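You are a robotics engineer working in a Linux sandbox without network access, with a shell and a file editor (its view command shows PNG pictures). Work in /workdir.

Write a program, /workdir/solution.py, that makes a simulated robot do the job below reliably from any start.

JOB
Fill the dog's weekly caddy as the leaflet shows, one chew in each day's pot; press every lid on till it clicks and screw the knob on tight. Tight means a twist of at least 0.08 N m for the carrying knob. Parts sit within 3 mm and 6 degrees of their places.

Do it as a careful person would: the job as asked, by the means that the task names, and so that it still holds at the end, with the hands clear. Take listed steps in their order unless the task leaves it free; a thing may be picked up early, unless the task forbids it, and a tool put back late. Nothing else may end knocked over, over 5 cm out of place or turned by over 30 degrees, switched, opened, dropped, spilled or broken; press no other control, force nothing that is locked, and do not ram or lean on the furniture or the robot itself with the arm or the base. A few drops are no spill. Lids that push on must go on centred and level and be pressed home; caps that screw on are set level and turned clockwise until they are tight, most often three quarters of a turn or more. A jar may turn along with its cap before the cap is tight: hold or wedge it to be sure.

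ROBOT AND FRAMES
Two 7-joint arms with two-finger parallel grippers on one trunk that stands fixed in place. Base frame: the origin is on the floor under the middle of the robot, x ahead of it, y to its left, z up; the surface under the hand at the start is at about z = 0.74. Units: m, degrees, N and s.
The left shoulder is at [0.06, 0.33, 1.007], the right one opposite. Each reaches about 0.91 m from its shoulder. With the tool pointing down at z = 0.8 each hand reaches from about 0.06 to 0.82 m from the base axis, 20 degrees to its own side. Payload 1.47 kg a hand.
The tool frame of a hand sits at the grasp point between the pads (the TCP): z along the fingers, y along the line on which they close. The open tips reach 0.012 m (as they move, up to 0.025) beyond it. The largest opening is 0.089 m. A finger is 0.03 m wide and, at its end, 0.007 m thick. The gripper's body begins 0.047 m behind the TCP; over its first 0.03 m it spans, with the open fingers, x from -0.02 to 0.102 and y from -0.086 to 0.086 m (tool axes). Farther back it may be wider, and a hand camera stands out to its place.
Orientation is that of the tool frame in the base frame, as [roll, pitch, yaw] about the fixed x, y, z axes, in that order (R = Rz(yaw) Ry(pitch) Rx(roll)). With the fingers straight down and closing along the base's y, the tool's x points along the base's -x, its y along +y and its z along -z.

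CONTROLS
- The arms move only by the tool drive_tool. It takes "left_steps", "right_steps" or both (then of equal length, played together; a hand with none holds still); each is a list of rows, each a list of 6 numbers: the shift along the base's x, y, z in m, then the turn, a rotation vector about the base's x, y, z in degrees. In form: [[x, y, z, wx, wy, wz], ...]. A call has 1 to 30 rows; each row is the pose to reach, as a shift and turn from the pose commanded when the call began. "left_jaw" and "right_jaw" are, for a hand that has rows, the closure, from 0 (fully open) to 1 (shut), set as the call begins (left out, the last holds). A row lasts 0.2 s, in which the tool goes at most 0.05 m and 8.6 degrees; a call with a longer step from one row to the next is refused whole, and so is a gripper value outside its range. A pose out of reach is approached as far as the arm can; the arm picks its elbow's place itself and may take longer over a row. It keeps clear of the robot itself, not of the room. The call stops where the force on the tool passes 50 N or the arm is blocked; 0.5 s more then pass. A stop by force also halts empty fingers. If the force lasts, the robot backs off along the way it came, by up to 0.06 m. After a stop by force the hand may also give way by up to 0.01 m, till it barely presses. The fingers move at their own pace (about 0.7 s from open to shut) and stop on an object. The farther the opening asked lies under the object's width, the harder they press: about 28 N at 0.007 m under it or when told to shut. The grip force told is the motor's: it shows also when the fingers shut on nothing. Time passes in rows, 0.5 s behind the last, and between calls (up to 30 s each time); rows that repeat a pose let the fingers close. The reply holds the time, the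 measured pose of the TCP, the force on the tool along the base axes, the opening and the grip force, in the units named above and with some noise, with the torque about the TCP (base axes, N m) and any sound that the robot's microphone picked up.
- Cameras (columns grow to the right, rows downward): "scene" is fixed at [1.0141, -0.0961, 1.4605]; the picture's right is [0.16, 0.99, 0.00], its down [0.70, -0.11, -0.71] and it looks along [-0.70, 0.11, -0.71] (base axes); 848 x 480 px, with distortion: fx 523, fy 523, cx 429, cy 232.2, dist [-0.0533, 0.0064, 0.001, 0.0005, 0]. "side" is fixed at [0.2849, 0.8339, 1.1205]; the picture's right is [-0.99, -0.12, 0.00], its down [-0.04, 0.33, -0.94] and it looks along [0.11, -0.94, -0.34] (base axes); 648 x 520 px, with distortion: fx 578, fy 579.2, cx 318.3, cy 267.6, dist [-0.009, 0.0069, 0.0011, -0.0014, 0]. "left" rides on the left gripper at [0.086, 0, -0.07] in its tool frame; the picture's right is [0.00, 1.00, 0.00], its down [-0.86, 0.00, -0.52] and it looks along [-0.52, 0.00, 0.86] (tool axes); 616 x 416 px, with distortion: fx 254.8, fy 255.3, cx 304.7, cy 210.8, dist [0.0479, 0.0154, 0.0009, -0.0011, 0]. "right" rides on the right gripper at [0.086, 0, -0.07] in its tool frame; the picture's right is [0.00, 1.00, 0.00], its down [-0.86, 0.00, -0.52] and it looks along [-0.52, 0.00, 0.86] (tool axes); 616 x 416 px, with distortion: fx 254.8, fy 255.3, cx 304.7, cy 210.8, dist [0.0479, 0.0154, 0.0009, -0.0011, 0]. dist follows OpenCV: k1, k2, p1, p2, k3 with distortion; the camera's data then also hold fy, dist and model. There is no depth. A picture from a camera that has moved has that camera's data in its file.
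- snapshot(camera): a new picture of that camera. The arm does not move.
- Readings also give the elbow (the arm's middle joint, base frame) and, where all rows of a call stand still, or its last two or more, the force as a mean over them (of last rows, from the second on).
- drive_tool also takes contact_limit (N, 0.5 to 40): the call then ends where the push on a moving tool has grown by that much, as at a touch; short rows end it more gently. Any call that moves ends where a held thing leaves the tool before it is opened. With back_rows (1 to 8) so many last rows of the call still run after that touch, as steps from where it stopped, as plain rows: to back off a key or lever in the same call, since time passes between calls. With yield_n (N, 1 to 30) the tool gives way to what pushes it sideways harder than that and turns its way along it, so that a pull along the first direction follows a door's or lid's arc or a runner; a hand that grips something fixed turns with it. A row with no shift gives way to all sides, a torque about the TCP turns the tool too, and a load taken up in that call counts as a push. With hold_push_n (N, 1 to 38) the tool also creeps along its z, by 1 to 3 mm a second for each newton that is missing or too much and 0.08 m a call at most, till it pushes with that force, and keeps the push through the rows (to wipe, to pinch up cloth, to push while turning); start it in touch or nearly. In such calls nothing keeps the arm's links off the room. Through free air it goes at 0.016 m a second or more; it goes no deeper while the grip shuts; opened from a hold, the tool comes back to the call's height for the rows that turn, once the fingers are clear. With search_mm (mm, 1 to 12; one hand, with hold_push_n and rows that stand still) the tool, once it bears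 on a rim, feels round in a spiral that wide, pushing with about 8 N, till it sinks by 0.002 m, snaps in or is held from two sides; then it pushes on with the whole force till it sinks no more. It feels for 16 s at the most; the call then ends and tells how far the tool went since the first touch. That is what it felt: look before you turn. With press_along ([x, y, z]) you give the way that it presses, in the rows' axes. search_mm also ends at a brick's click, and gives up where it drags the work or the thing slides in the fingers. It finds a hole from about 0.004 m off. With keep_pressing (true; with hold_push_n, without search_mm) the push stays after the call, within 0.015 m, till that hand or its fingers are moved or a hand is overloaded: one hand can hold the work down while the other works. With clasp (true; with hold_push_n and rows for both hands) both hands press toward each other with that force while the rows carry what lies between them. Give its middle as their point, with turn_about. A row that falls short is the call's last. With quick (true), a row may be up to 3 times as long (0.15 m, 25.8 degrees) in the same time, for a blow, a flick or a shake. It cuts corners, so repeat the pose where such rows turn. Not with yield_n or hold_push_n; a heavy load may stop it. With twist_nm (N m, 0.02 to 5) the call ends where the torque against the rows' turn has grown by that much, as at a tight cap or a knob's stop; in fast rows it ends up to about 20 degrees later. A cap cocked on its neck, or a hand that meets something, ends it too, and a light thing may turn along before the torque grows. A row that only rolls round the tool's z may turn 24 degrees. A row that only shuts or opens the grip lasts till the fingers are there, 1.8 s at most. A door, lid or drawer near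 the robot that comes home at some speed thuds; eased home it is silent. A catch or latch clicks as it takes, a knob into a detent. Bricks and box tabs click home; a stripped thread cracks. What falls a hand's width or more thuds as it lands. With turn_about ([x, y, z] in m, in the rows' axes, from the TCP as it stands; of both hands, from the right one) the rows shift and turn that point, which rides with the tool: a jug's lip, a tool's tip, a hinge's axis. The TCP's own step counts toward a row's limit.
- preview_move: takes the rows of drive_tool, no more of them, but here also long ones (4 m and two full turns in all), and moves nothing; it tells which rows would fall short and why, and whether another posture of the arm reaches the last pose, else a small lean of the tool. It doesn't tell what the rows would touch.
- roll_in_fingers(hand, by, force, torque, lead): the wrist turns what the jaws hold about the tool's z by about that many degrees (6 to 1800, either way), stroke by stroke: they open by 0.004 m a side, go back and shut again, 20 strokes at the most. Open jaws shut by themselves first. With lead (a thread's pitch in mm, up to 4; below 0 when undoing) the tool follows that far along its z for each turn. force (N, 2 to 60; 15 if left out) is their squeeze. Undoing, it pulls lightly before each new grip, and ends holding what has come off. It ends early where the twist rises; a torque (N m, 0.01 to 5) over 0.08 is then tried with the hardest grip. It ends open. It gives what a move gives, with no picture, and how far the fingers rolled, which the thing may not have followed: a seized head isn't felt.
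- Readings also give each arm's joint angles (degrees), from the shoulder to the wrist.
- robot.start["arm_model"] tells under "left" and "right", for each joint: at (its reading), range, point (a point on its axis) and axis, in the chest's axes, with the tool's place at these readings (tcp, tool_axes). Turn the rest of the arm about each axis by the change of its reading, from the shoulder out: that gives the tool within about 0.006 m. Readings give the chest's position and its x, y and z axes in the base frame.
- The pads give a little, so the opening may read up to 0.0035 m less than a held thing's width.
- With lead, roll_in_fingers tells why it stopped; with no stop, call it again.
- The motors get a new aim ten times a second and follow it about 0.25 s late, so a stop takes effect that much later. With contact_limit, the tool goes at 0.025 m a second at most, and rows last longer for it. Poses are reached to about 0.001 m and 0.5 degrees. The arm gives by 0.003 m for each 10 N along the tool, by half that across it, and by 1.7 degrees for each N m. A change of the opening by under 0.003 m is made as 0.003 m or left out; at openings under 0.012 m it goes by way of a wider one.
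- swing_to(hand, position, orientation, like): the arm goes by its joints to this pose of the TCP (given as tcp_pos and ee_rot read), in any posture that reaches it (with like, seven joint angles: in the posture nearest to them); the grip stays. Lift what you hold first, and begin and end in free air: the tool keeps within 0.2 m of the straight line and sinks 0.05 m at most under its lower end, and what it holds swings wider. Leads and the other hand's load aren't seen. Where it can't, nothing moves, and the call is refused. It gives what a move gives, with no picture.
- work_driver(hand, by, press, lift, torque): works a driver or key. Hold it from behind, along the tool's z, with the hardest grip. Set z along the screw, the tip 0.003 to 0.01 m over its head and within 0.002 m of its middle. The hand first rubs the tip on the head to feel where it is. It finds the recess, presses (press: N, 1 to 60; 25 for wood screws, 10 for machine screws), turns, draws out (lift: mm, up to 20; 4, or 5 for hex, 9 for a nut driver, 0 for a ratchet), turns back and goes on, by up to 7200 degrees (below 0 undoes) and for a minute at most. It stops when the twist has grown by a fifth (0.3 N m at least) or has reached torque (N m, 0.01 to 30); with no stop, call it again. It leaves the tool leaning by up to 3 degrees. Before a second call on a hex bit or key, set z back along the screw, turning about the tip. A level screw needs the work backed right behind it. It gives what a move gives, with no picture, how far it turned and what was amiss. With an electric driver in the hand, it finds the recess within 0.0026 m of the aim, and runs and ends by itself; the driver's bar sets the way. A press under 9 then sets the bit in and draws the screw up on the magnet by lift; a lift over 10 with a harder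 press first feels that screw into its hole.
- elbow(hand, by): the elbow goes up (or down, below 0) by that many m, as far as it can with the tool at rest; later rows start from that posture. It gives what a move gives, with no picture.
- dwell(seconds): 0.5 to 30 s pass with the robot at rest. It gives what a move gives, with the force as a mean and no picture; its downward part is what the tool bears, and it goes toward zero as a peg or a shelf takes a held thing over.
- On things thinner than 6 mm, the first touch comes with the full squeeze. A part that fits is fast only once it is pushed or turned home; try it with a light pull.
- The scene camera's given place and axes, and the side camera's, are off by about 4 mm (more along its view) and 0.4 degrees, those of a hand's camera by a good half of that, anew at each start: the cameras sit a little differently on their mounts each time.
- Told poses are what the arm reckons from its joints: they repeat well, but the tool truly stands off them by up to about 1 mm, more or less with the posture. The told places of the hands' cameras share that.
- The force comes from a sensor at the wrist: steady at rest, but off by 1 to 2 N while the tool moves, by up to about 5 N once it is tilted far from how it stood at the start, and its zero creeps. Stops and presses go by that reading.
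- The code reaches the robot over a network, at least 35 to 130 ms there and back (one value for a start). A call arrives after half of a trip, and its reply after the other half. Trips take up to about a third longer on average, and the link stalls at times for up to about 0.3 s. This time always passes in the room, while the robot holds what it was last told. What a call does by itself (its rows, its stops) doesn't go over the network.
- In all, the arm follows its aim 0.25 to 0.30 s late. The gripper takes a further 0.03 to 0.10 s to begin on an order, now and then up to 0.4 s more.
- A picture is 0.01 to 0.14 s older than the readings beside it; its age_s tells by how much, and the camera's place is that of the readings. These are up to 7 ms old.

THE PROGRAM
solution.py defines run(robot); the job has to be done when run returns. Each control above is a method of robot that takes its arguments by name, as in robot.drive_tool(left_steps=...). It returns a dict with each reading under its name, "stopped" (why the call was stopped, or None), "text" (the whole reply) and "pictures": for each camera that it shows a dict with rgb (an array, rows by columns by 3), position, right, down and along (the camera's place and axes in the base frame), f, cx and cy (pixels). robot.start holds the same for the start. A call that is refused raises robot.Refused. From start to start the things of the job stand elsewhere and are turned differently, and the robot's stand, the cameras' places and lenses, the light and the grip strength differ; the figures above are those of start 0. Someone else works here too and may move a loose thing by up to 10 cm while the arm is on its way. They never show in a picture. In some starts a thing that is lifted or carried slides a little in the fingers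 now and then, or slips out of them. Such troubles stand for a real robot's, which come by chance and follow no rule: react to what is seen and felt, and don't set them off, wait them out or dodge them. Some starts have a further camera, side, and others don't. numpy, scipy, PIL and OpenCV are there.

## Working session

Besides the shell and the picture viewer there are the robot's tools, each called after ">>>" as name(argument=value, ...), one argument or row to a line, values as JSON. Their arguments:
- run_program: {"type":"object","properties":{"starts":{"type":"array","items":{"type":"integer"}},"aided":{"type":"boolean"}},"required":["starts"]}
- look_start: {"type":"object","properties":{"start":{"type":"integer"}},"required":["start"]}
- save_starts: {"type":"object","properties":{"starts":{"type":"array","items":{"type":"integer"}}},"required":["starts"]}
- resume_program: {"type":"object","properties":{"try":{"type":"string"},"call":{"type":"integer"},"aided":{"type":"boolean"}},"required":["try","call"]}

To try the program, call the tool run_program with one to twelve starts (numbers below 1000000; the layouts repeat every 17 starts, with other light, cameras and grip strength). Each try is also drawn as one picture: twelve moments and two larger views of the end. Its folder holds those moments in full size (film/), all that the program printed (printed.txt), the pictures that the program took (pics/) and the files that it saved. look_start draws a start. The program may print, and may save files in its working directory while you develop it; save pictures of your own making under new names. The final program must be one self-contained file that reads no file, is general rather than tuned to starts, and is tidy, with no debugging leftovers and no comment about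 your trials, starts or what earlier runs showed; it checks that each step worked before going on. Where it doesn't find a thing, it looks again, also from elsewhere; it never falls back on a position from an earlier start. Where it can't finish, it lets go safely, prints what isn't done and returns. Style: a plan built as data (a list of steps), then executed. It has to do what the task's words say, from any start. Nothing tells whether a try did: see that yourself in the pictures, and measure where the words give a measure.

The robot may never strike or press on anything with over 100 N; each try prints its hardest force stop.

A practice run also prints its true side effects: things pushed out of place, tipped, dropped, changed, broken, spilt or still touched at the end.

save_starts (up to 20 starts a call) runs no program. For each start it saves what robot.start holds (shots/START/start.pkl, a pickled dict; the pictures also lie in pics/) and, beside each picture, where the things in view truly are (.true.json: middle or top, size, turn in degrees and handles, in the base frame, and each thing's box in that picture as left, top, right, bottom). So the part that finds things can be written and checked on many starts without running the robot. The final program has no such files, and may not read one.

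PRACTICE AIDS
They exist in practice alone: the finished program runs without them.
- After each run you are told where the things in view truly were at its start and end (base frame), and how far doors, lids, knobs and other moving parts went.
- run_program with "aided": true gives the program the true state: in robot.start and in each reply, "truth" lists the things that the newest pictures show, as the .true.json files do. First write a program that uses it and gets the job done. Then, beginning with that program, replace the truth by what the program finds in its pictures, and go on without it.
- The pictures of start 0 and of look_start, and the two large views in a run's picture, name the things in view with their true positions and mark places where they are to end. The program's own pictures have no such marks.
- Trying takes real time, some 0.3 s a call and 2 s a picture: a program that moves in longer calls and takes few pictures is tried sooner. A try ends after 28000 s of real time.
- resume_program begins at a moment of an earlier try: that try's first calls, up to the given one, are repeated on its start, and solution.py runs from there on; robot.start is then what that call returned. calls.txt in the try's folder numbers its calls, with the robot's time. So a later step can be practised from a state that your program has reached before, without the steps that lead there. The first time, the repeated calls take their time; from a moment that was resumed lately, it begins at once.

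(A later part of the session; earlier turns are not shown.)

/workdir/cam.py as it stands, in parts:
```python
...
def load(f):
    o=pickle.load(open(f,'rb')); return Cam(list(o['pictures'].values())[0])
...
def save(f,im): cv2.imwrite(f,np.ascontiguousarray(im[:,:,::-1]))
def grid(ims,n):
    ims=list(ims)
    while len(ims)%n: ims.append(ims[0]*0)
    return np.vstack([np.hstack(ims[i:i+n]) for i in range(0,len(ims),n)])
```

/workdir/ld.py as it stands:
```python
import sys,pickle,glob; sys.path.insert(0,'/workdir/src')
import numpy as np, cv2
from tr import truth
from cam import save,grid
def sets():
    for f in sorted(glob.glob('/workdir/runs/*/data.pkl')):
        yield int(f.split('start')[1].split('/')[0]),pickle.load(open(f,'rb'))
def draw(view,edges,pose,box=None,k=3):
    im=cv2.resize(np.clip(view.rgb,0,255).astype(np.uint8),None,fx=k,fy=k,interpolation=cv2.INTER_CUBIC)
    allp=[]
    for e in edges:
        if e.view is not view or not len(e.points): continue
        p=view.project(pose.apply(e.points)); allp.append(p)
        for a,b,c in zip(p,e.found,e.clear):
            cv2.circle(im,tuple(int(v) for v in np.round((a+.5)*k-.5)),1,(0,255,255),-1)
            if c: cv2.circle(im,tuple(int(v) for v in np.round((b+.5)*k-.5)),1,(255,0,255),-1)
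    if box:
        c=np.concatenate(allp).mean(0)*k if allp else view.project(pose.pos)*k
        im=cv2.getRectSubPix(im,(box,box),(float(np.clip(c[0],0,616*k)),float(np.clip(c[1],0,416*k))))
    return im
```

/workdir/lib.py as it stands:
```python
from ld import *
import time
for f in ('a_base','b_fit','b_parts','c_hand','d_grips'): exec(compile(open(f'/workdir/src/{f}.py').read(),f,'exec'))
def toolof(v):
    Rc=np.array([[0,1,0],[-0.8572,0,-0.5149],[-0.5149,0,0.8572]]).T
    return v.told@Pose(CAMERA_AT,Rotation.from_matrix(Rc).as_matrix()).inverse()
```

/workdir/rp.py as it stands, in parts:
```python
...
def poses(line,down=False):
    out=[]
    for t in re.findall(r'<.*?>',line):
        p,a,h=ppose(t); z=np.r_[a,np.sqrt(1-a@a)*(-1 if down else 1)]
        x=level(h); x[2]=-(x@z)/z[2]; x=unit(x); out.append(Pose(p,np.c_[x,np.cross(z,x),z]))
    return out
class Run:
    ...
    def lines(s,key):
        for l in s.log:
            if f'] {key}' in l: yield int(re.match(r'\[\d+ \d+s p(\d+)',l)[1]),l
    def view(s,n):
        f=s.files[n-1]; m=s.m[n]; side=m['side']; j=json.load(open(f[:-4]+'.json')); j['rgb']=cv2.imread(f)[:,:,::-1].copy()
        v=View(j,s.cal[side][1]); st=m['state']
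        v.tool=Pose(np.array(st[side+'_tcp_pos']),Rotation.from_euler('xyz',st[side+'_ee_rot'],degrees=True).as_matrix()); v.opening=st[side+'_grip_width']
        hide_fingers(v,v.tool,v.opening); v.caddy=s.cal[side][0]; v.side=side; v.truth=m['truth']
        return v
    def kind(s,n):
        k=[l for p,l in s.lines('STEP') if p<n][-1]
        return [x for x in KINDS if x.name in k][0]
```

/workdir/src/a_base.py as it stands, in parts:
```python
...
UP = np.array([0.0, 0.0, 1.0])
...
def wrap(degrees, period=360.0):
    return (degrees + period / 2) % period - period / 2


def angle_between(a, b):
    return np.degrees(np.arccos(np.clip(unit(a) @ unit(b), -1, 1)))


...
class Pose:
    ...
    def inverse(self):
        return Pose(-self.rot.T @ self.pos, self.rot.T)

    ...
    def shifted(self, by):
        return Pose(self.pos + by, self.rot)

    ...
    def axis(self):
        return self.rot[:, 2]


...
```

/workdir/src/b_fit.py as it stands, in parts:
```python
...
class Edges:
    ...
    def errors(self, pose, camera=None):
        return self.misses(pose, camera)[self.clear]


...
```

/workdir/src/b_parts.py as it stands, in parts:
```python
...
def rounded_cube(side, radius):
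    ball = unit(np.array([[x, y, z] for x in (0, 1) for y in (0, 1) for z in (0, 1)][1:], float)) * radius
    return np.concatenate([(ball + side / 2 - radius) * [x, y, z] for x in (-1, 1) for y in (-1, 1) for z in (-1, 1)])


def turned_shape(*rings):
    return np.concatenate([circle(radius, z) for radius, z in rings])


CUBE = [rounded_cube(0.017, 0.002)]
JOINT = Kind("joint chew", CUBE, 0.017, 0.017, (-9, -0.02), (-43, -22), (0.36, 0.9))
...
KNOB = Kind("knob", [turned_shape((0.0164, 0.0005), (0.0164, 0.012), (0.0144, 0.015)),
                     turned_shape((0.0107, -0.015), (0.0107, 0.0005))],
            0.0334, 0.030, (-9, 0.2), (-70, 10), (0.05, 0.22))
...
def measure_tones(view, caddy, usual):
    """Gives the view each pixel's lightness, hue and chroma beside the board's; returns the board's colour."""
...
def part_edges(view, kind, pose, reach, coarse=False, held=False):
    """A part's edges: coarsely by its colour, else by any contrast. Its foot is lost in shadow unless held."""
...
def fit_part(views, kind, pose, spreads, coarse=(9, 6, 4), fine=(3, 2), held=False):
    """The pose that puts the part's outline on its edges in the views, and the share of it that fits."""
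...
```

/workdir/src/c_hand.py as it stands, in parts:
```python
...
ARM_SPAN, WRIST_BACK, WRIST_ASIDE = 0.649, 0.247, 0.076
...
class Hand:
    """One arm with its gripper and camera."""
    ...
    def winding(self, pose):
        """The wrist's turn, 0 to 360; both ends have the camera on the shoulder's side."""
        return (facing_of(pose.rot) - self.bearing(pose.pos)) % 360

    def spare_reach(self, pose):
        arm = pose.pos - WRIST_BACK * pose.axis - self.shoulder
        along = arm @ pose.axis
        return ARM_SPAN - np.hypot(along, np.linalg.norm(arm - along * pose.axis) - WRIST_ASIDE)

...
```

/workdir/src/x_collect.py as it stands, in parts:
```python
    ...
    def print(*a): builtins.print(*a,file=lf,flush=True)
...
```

View /workdir/v/a.png

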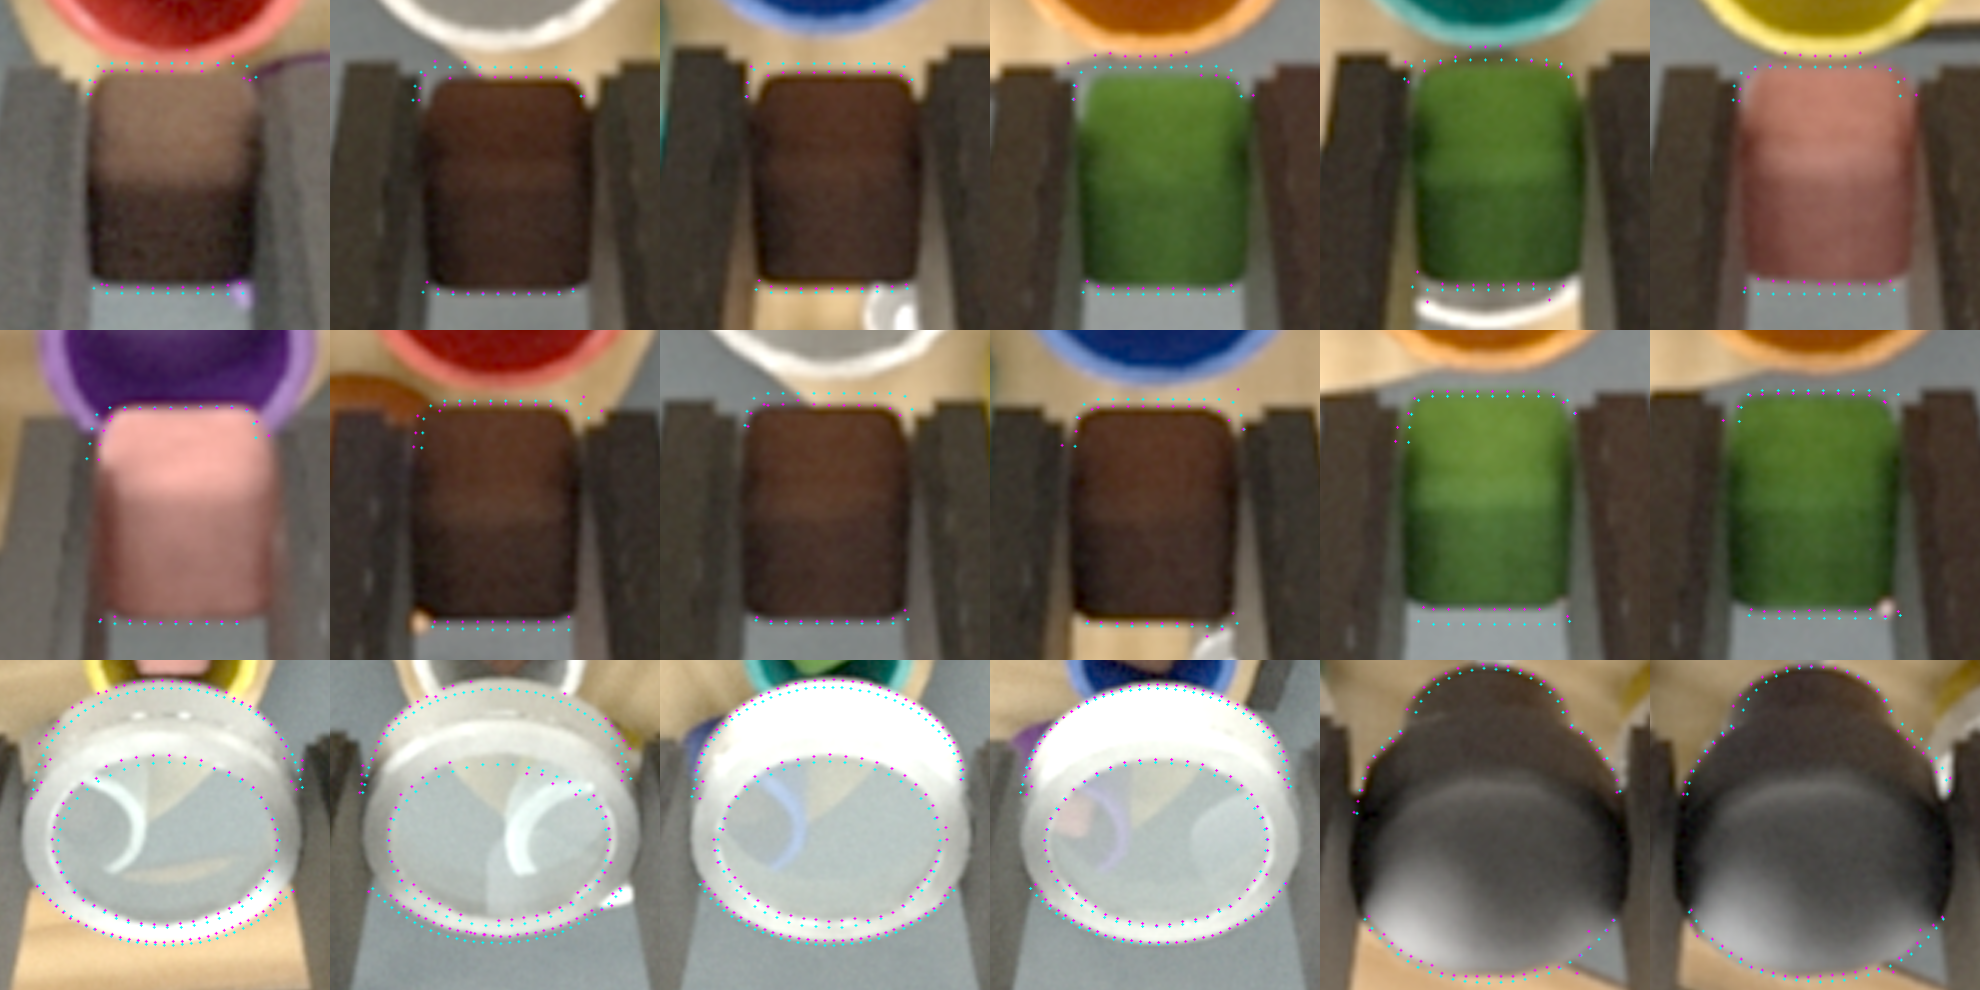

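```bash
cd /workdir && cat > t7.py <<'EOF'
from rp import *
data=[]
for run in ('009_start0','009_start2'):
    r=Run(run)
    for n,l in r.lines('held'):
        v=r.view(n); k=r.kind(n); fit,prior=poses(l,True)[:2]
        measure_tones(v,v.caddy,np.array([75,80,80.]))
        if k.is_chew: prior=prior.shifted(-0.0008*UP)
        v.pose=v.tool.inverse()@v.pose
        data.append((run[-1],v.side[0],k,v,prior))
for rad in (0.0025,0.003,0.0035):
    CUBE[0]=rounded_cube(0.017,rad); out=[]
    for s,side,k,v,p in data:
        if not k.is_chew: continue
        f,q=fit_part([v],k,p,[3,0.3,0,0,0,0],(),(2,2),held=True); e=part_edges(v,k,f,2,held=True)
        out.append(f"{s}{side}{k.name[0]} {(f.pos-p.pos)[0]*1000:.1f} q{q:.2f} r{np.mean(e.errors(f)):.2f}")
    print(rad,' | '.join(out))
for s,side,k,v,p in data:
    if k.is_chew: continue
    o=[]
    for sp in ([3,0.5,0,0,0,0],[3,0.5,0,0,5,0],[3,0.5,3,0,5,0]):
        f,q=fit_part([v],k,p,sp,(),(4,3,2),held=True); e=part_edges(v,k,f,2,held=True)
        o.append(f"{np.round((f.pos-p.pos)*1000,1)} t{np.degrees(f.axis[0]):.1f} q{q:.2f} r{np.mean(e.errors(f)):.2f}")
    print(s,side,k.name,' | '.join(o))
EOF
python3 t7.py; grep -n "" runs/009_start2/replies.txt | sed -n '/:281 /,/:284 /p;/:332 /,/:338 /p' | cut -c1-260; grep -A12 "STEP the knob" runs/009_start2/log.txt | cut -c1-220
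```

```text
0.0025 0rj 0.4 q0.65 r0.54 | 0lj -0.4 q0.75 r0.59 | 0lj 0.0 q0.56 r0.73 | 0lp 0.5 q0.50 r0.10 | 0lp 0.2 q0.66 r0.59 | 0ls 1.1 q0.76 r0.06 | 0ls 0.2 q0.91 r-0.09 | 2lj 0.6 q0.52 r0.47 | 2lj -0.2 q0.56 r0.69 | 2lj -0.5 q0.88 r0.47 | 2lp 1.1 q0.84 r0.55 | 2lp -0.0 q0.79 r0.53 | 2lp 1.0 q0.48 r-0.26 | 2lp 0.7 q0.67 r-0.07 | 2ls 1.4 q0.38 r0.13 | 2ls 0.9 q0.77 r0.44
0.003 0rj 0.0 q0.92 r0.38 | 0lj -0.5 q0.81 r0.29 | 0lj -0.4 q0.94 r0.33 | 0lp -0.1 q0.82 r0.30 | 0lp 0.1 q0.83 r-0.07 | 0ls 0.8 q0.71 r-0.23 | 0ls 0.3 q0.91 r-0.42 | 2lj 0.2 q1.00 r0.26 | 2lj -0.7 q1.00 r0.44 | 2lj -0.4 q0.92 r0.14 | 2lp 1.3 q0.96 r0.08 | 2lp 0.2 q0.89 r0.33 | 2lp 0.7 q0.60 r0.20 | 2lp 0.4 q0.79 r-0.26 | 2ls 0.0 q0.00 r-0.79 | 2ls 0.9 q0.96 r-0.03
0.0035 0rj -0.1 q0.92 r-0.07 | 0lj -0.6 q0.80 r-0.05 | 0lj -0.3 q0.93 r-0.10 | 0lp -0.1 q0.91 r-0.09 | 0lp 0.1 q0.78 r-0.33 | 0ls 0.7 q0.74 r-0.05 | 0ls -0.2 q0.58 r-0.73 | 2lj 0.2 q0.96 r-0.19 | 2lj -0.7 q1.00 r-0.12 | 2lj -0.3 q0.96 r-0.28 | 2lp 1.3 q0.92 r-0.38 | 2lp 0.2 q0.93 r-0.10 | 2lp 0.7 q0.79 r-0.19 | 2lp 0.2 q0.63 r-0.69 | 2ls -0.3 q0.36 r0.37 | 2ls 0.8 q0.88 r-0.54
0 l lid [2.4 0.5 0. ] t0.0 q0.93 r0.07 | [2.4 0.5 0. ] t-0.8 q0.93 r-0.10 | [ 2.8  0.5 -0.5] t-1.2 q0.93 r-0.05
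0 r lid [0.7 0.5 0. ] t-0.1 q0.93 r-0.25 | [0.7 0.5 0. ] t1.0 q0.95 r-0.05 | [ 0.9  0.5 -0.2] t0.7 q0.94 r-0.00
0 r lid [ 1.1 -0.8  0. ] t0.5 q0.94 r-0.26 | [ 1.1 -0.8  0. ] t1.5 q0.93 r-0.02 | [ 1.4 -0.8 -0.4] t1.0 q0.94 r0.03
0 r lid [1.9 0.4 0. ] t-0.2 q0.87 r-0.16 | [1.9 0.4 0. ] t-0.0 q0.88 r-0.12 | [1.8 0.4 0.1] t0.1 q0.87 r-0.14
0 r lid [1.2 0.2 0. ] t0.3 q0.95 r-0.02 | [1.2 0.2 0. ] t0.6 q0.95 r0.04 | [1.1 0.2 0.1] t0.7 q0.94 r0.03
0 r lid [0.6 0.6 0. ] t0.0 q0.90 r-0.11 | [0.6 0.6 0. ] t0.6 q0.89 r0.02 | [0.5 0.6 0.1] t0.7 q0.89 r0.01
0 r lid [ 0.4 -0.4  0. ] t0.0 q0.93 r-0.27 | [ 0.5 -0.4  0. ] t1.0 q0.92 r-0.04 | [ 0.5 -0.4  0. ] t1.0 q0.92 r-0.04
0 l knob [0.8 0.2 0. ] t0.1 q0.76 r0.24 | [ 0.4 -0.   0. ] t-5.7 q0.90 r0.28 | [-0.5  0.1  1.1] t-4.7 q0.90 r-0.10
2 l lid [ 0.4 -1.   0. ] t-0.4 q0.90 r-0.30 | [ 0.4 -1.1  0. ] t0.5 q0.92 r-0.05 | [ 0.7 -1.  -0.4] t0.1 q0.91 r-0.01
2 r lid [0.6 0.7 0. ] t0.2 q0.92 r-0.08 | [0.6 0.7 0. ] t0.8 q0.92 r0.03 | [0.3 0.7 0.3] t1.1 q0.89 r-0.02
2 r lid [ 0.5 -0.3  0. ] t0.0 q0.93 r0.15 | [ 0.5 -0.3  0. ] t-0.6 q0.93 r0.04 | [ 0.  -0.3  0.6] t0.1 q0.94 r-0.01
2 r lid [ 0.5 -0.   0. ] t-0.3 q0.86 r-0.37 | [ 0.5 -0.   0. ] t0.9 q0.88 r-0.11 | [ 0.9 -0.1 -0.5] t0.4 q0.88 r-0.12
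2 r lid [ 0.7 -0.4  0. ] t0.0 q0.96 r-0.17 | [ 0.7 -0.4  0. ] t0.9 q0.97 r-0.01 | [ 0.7 -0.4 -0.1] t0.8 q0.97 r0.00
2 r lid [0.9 0.1 0. ] t-0.1 q0.89 r-0.20 | [0.9 0.1 0. ] t0.5 q0.90 r-0.08 | [ 0.9  0.1 -0. ] t0.4 q0.90 r-0.08
2 l knob [ 0.5 -0.6  0. ] t0.0 q0.73 r0.52 | [-0.  -0.8  0. ] t-5.9 q0.91 r0.42 | [-1.3 -0.6  1.5] t-4.8 q0.92 r-0.05
[324 478s p80] STEP the knob
[327 482s p81] above knob <[361.9, 400.5, 754.5] ax[0.0, 0.0] h0.0> 0.5167 [err [1.9, -0.5, -1.5] tilt 73 yaw 170]
[329 484s p82] hover knob <[361.7, 400.5, 755.7] ax[-14.9, -70.9] h-4.5> 0.8491 [err [1.7, -0.5, -0.3] tilt 73 yaw 170]
[332 492s p83] hover knob <[361.8, 400.8, 755.2] ax[-15.4, -70.7] h-3.1> 0.8868 [err [1.8, -0.2, -0.8] tilt 73 yaw 170]
[332 492s p83] grip left False 6.992 <[356.2, 383.7, 773.5] ax[12.4, 39.9] h77.9> <[363.3, 272.6, 788.0] ax[-17.1, -30.6] h60.0> 245.9 250.7
[335 499s p83] closed 0.0336 22.5 [0.9 -0.5 0.4] <[1.2, -0.0, 25.2] ax[-36.0, 0.0] h51.0>
[337 502s p83] NOTE drive_tool stopped in row 7 (left hand): the held thing left the tool; the commanded pose is now the measured one None
[337 502s p83] SETBACK the knob the left hand was stopped in row 7 (left hand): the held thing left the tool; the commanded pose is now the measured one
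[344 512s p86] above knob <[342.5, 411.5, 756.7] ax[-1.4, 83.4] h0.0> 0.7794 [err [1.5, -1.5, 0.7] tilt 73 yaw -166]
[346 516s p87] hover knob <[342.5, 412.0, 754.8] ax[-2.7, 82.3] h-9.9> 0.791 [err [1.5, -1.0, -1.2] tilt 73 yaw -166]
[346 516s p87] grip left False 8.383 <[341.4, 431.3, 771.7] ax[2.4, -46.7] h-88.1> <[363.3, 272.6, 788.0] ax[-17.1, -30.6] h60.0> 72.49 250.7
[349 521s p87] closed 0.0336 19.5 [0.7 -0.5 0.2] <[0.7, 0.0, 25.6] ax[-36.1, -0.0] h-35.3>
[355 533s p87] SETBACK the knob the knob has to be taken up afresh
```

```bash
cd /workdir && sed -i 's/CUBE = \[rounded_cube(0.017, 0.002)\]/CUBE = [rounded_cube(0.017, 0.0032)]/' src/b_parts.py; awk '$1>=280 && $1<=284 || $1>=333 && $1<=339' runs/009_start2/replies.txt | cut -c1-300; python3 -c "
from rp import *
r=Run('009_start2'); ims=[]
for n in (81,82,83,84,86,87):
    v=r.view(n); ims.append(v.rgb.astype(np.uint8))
save('v/a.png',grid(ims,3))
"
```

```text
280 drive_tool right {'right_jaw': 0.34684684684684697} [0.3347, -0.269, 0.868] [-179.8, 0.2, 130.8] [0.3, -0.3, 0.0] [0.05, 0.05, 0.0] 0.058 0.1 [-112.7, 48.9, 124.8, 158.7, -44.3, 63.1, -83.0] None None
282 drive_tool right {} [0.2824, -0.236, 0.8656] [167.2, -13.1, 44.5] [-0.1, -0.9, 0.1] [0.12, -0.01, 0.05] 0.058 0.0 [-136.2, 63.1, 157.8, 181.1, -39.1, 50.1, 10.6] None None
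283 drive_tool right {} [0.2825, -0.236, 0.8656] [167.2, -13.1, 44.6] [-0.1, -0.5, 0.1] [0.08, -0.01, 0.03] 0.058 0.1 [-136.2, 63.1, 157.8, 181.1, -39.1, 50.1, 10.5] None None
284 drive_tool right {'right_jaw': 0.34684684684684697} [0.3331, -0.2695, 0.8654] [-180.0, -0.1, 131.0] [-0.2, -0.2, 0.1] [0.03, -0.03, 0.0] 0.058 0.1 [-109.6, 53.2, 121.6, 158.9, -48.3, 65.9, -80.2] None None
333 drive_tool left {} [0.3523, 0.3708, 0.7883] [175.9, -42.4, 77.9] [0.8, -0.3, 0.2] [0.01, 0.08, 0.1] 0.0468 0.1 [-59.9, -29.9, 81.7, 167.6, -35.8, 22.7, 130.2] None None
334 drive_tool left {'contact_limit': 5} [0.3565, 0.3837, 0.773] [175.9, -42.4, 77.8] [0.9, -0.4, 0.4] [0.0, 0.09, 0.11] 0.0468 0.0 [-71.8, -32.5, 90.6, 167.1, -38.5, 16.4, 132.3] None None
335 drive_tool left {'left_jaw': 0.7027027027027027} [0.3564, 0.3837, 0.773] [175.8, -42.4, 77.8] [0.9, -0.5, 0.4] [0.01, 0.08, 0.12] 0.0336 22.5 [-71.8, -32.5, 90.5, 167.1, -38.5, 16.3, 132.3] None None
336 drive_tool left {} [0.3526, 0.3742, 0.7846] [175.8, -42.3, 77.8] [0.9, -0.4, 0.0] [0.01, 0.09, 0.12] 0.0336 22.6 [-62.5, -30.5, 83.4, 167.8, -36.5, 20.8, 130.6] None None
337 drive_tool left {} [0.3562, 0.3465, 0.8654] [-178.3, -21.5, 71.3] [1.1, -0.3, 0.4] [0.03, 0.13, 0.06] 0.0264 0.0 [-16.8, -30.3, 28.1, 163.3, -11.5, 42.2, 88.3] stopped in row 7 (left hand): the held thing left the tool; the commanded pose is now the measured one None
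338 drive_tool left {} [0.4562, 0.0854, 0.9517] [179.9, 0.0, -90.0] [0.7, -0.6, 0.0] [0.1, 0.08, 0.01] 0.0264 0.0 [14.6, 0.2, 17.1, 119.3, -0.1, 60.6, -58.3] None None
339 drive_tool left {} [0.4555, 0.0859, 0.9517] [180.0, 0.0, -89.9] [0.7, -0.4, 0.3] [0.07, 0.09, 0.01] 0.0264 0.2 [14.6, 0.1, 17.1, 119.5, 0.0, 60.5, -58.2] None None
```

View /workdir/v/a.png

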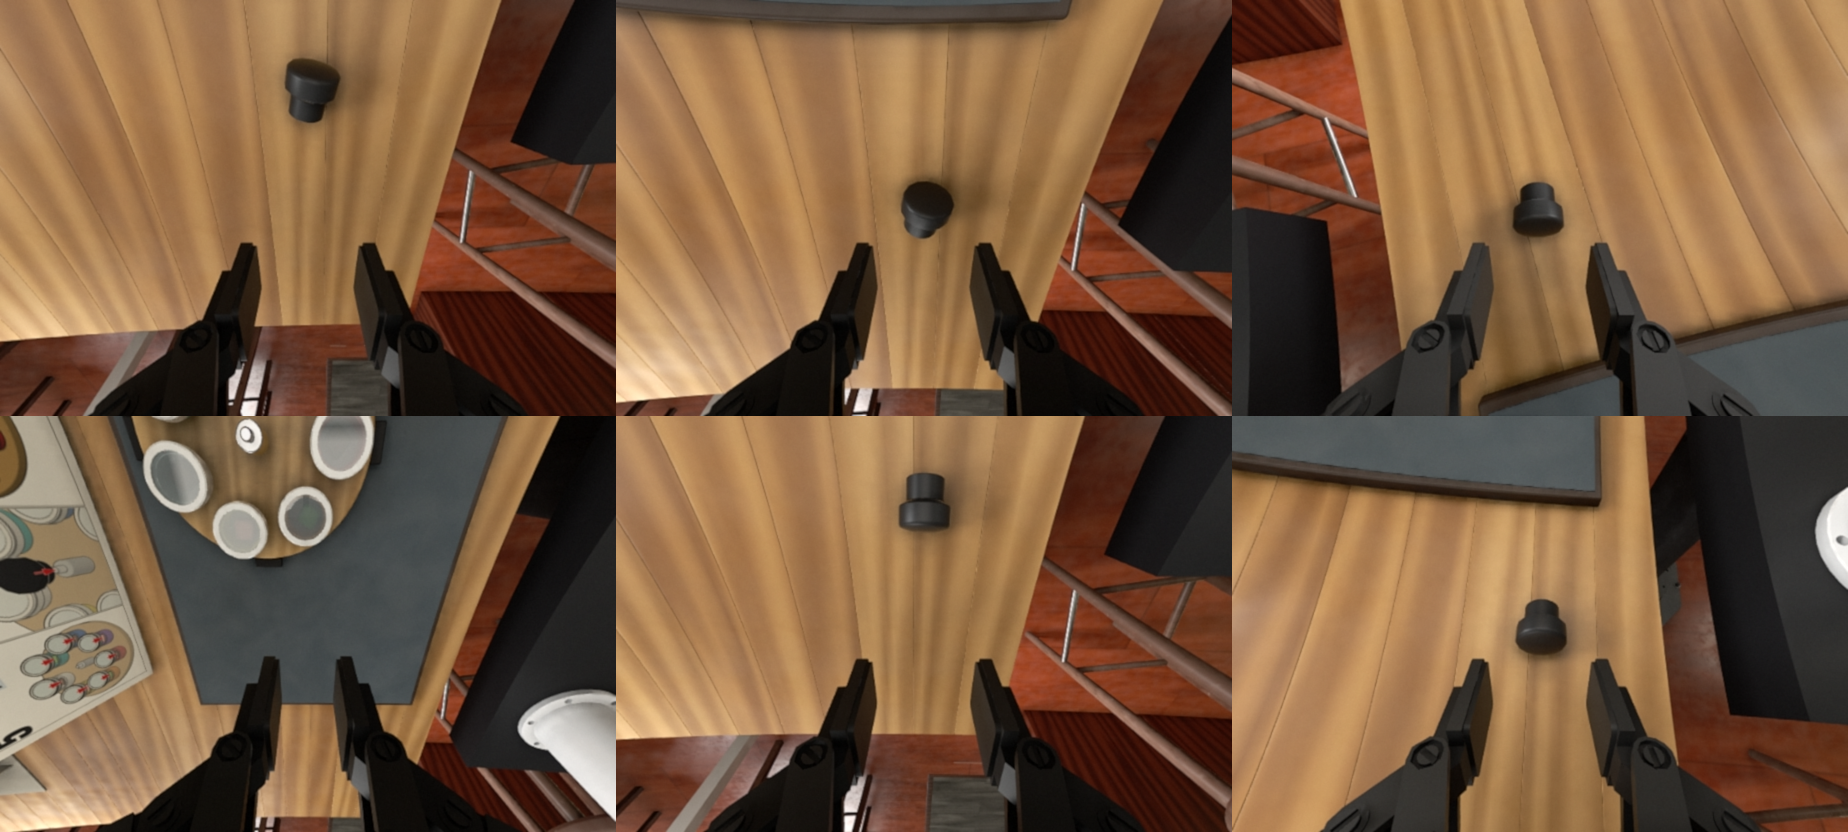

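```bash
cd /workdir && python3 -c "
from lib import *
st=pickle.load(open('shots/0/start.pkl','rb'))
print(st['arm_model']['right']['range'])
class R: start=st
h=Hand(R,'right')
for pos,e in (([0.2824, -0.236, 0.8656],[167.2, -13.1, 44.5]),([0.3347, -0.269, 0.868],[-179.8, 0.2, 130.8])):
    p=Pose(np.array(pos),Rotation.from_euler('xyz',e,degrees=True).as_matrix()); print(ARM_SPAN-h.spare_reach(p),h.winding(p))
import re,ast
for run in ('009_start0','009_start2'):
  rows=[]
  for l in open(f'runs/{run}/replies.txt'):
    a=re.findall(r'\[.*?\]',l.split('}')[1]); side=l.split()[2]; h=Hand(R,side)
    pos,e,j=[np.array(ast.literal_eval(a[i])) for i in (0,1,4)]
    p=Pose(pos,Rotation.from_euler('xyz',e,degrees=True).as_matrix())
    rows.append((ARM_SPAN-h.spare_reach(p),*j,wrap(h.winding(p)-180-h.sign*j[6])))
  rows=np.array(rows); print(np.round(rows.min(0),2),np.round(rows.max(0),2)); print(np.round(rows[np.argsort(rows[:,0])[::12][:10]],2))
"; grep SETBACK -B3 runs/009_start2/log.txt | grep -m3 -A2 "above lid" | cut -c1-200
```

```text
[[-175.0, 175.0], [-116.0, 118.0], [-175.0, 175.0], [-3.0, 181.0], [-175.0, 175.0], [-95.0, 178.0], [-175.0, 175.0]]
0.12373625599150839 200.12494550852188
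0.2323578974626696 298.29514730946744
[   0.17 -147.6   -48.1    -4.8    68.9   -82.6    21.5  -130.2   -71.82] [  0.59  11.3   58.9  152.8  172.3   42.    88.   140.3   78.79]
[[ 1.700e-01 -1.300e+02  2.470e+01  1.334e+02  1.723e+02 -3.680e+01
   3.030e+01 -8.080e+01  2.442e+01]
 [ 2.100e-01 -1.185e+02  3.200e+01  1.073e+02  1.633e+02 -5.170e+01
   3.970e+01 -7.560e+01 -3.600e+01]
 [ 2.400e-01 -1.046e+02  1.470e+01  1.176e+02  1.603e+02 -2.710e+01
   2.960e+01 -3.660e+01 -1.942e+01]
 [ 2.600e-01 -8.090e+01  2.560e+01  9.960e+01  1.532e+02 -4.210e+01
   3.930e+01 -6.090e+01 -3.061e+01]
 [ 3.100e-01 -8.460e+01 -4.600e+00  1.462e+02  1.467e+02 -1.950e+01
   2.670e+01  8.540e+01 -2.080e+01]
 [ 3.300e-01 -1.196e+02 -8.500e+00  1.219e+02  1.431e+02  1.340e+01
   3.320e+01 -7.080e+01  9.880e+00]
 [ 3.500e-01 -1.333e+02 -5.400e+00  1.395e+02  1.375e+02  5.500e+00
   3.860e+01 -4.300e+01 -4.000e+00]
 [ 3.800e-01 -8.000e+01 -3.700e+00  1.113e+02  1.325e+02  4.700e+00
   4.640e+01 -6.180e+01  3.500e+00]
 [ 4.000e-01 -8.690e+01 -2.140e+01  1.175e+02  1.262e+02  2.400e+01
   4.690e+01 -7.470e+01  1.700e+01]
 [ 4.100e-01 -2.740e+01  1.940e+01  6.840e+01  1.243e+02 -2.350e+01
   5.070e+01 -3.460e+01  1.720e+01]]
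[ 1.200e-01 -1.375e+02 -6.020e+01 -3.630e+01  8.020e+01 -5.420e+01
  1.630e+01 -1.668e+02 -6.638e+01] [  0.57  36.8   64.6  158.6  181.3   55.    91.4  132.3   59.6 ]
[[ 1.200e-01 -1.274e+02  6.460e+01  1.581e+02  1.811e+02 -4.120e+01
   5.430e+01  2.250e+01  3.460e+01]
 [ 1.200e-01 -1.364e+02  6.310e+01  1.580e+02  1.811e+02 -3.860e+01
   5.010e+01  1.920e+01  3.042e+01]
 [ 1.900e-01 -1.011e+02  5.060e+01  1.192e+02  1.658e+02 -5.230e+01
   5.880e+01 -7.050e+01  3.838e+01]
 [ 2.300e-01 -1.096e+02  5.330e+01  1.213e+02  1.588e+02 -4.850e+01
   6.580e+01 -8.040e+01  3.836e+01]
 [ 2.400e-01  1.980e+01 -2.040e+01 -6.600e+00  1.599e+02 -3.600e+00
   4.040e+01 -1.034e+02 -2.780e+00]
 [ 2.800e-01  1.460e+01 -2.050e+01 -1.290e+01  1.530e+02 -6.300e+00
   4.720e+01 -1.114e+02 -4.920e+00]
 [ 2.900e-01 -6.430e+01  2.370e+01  9.350e+01  1.487e+02 -3.930e+01
   3.960e+01 -5.160e+01 -2.903e+01]
 [ 3.100e-01  3.200e+00  4.800e+00 -1.030e+01  1.442e+02  3.400e+01
   5.960e+01  2.770e+01  4.309e+01]
 [ 3.200e-01 -7.610e+01 -1.410e+01  1.146e+02  1.441e+02  2.170e+01
   3.300e+01 -6.980e+01  1.527e+01]
 [ 3.300e-01 -7.640e+01  3.880e+01  1.031e+02  1.401e+02 -4.530e+01
   5.940e+01 -8.040e+01 -3.452e+01]]
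[281 403s p69] above lid <[288.8, -218.8, 754.7] ax[-27.1, -0.1] h-0.1> 0.992 [err [0.8, -0.8, -0.3] tilt 27 yaw 86]
[283 408s p69] SETBACK the lid for Sun the right hand fell short by 0.058 m
[285 411s p70] above lid <[288.7, -218.4, 755.6] ax[0.0, 0.0] h0.0> 0.8175 [err [0.7, -0.4, 0.6] tilt 27 yaw 86]
[287 413s p71] hover lid <[288.5, -218.7, 753.9] ax[-27.0, 1.2] h0.7> 0.9912 [err [0.5, -0.7, -1.1] tilt 27 yaw 86]
[290 419s p71] SETBACK the lid for Sun the right hand fell short by 0.050 m
[292 422s p72] above lid <[288.8, -218.6, 755.4] ax[0.0, 0.0] h0.0> 0.8016 [err [0.8, -0.6, 0.4] tilt 27 yaw 86]
[294 424s p73] hover lid <[288.7, -218.8, 754.0] ax[-26.8, 0.8] h0.4> 0.9912 [err [0.7, -0.8, -1.0] tilt 27 yaw 86]
[297 430s p73] SETBACK the lid for Sun the right hand fell short by 0.049 m
```

```bash
cd /workdir && cat > t8.py <<'EOF'
from rp import *
from scipy.optimize import minimize
r=Run('009_start2'); r0=Run('009_start0'); S=[]
for run,ns,n in ((r,(81,82,83),83),(r,(86,87),87)):
    l=[l for p,l in run.lines('hover') if p==n][0]; S.append(([run.view(i) for i in ns],poses(l)[0],[2,2,2,5,5,0],False))
for run in (r,r0):
    n,l=list(run.lines('held'))[-1]; v=run.view(n); v.pose=v.tool.inverse()@v.pose
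    S.append(([v],poses(l,True)[1],[2,1,0,0,0,0],True))
def model(x):
    R,zb,cb,zt,ct,rn,cn=x/1000
    KNOB.pieces[:]=[turned_shape((R-cb,zb),(R,zb+cb),(R,zt-ct),(R-ct,zt)),turned_shape((rn-cn,-0.015),(rn,-0.015+cn),(rn,zb))]
def cost(x,show=False):
    model(x); tot=0
    for vs,p,sp,h in S:
        f,q=fit_part(vs,KNOB,p,sp,(),(3,2),held=h); e=np.concatenate([part_edges(v,KNOB,f,3,held=h).errors(f) for v in vs]); tot+=np.mean(np.minimum(abs(e),1.2))
        if show: print(np.round((f.pos-p.pos)*1000,1),round(q,2),round(angle_between(f.axis,UP),1),np.mean(e).round(2))
    return tot
x0=np.array([16.4,0.5,0.3,15,2.2,10.7,0.3]); print(cost(x0,True))
res=minimize(cost,x0,method='Nelder-Mead',options=dict(maxfev=220,initial_simplex=np.r_[[x0],x0+np.diag([.3,1.5,1,-.8,.7,-.6,1])]))
print(res.x.round(2),cost(res.x,True))
EOF
python3 t8.py
```

```text
[-0.1  0.2  0.2] 0.86 79.1 -0.15
[0.1 0.1 0.6] 0.83 81.3 -0.35
[ 0.5 -0.7  0. ] 0.78 180.0 0.35
[0.8 0.2 0. ] 0.71 179.9 0.15
2.1571127735290703
[-0.3 -0.1  0.3] 0.98 74.2 0.03
[-0.2  0.6  0.9] 0.93 75.1 0.08
[-0.3 -0.7  0. ] 0.96 180.0 0.08
[ 0.1 -0.1  0. ] 0.93 179.9 -0.07
[16.35  0.33  1.07 14.98  2.89 11.7   0.78] 1.2798015307250408
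```

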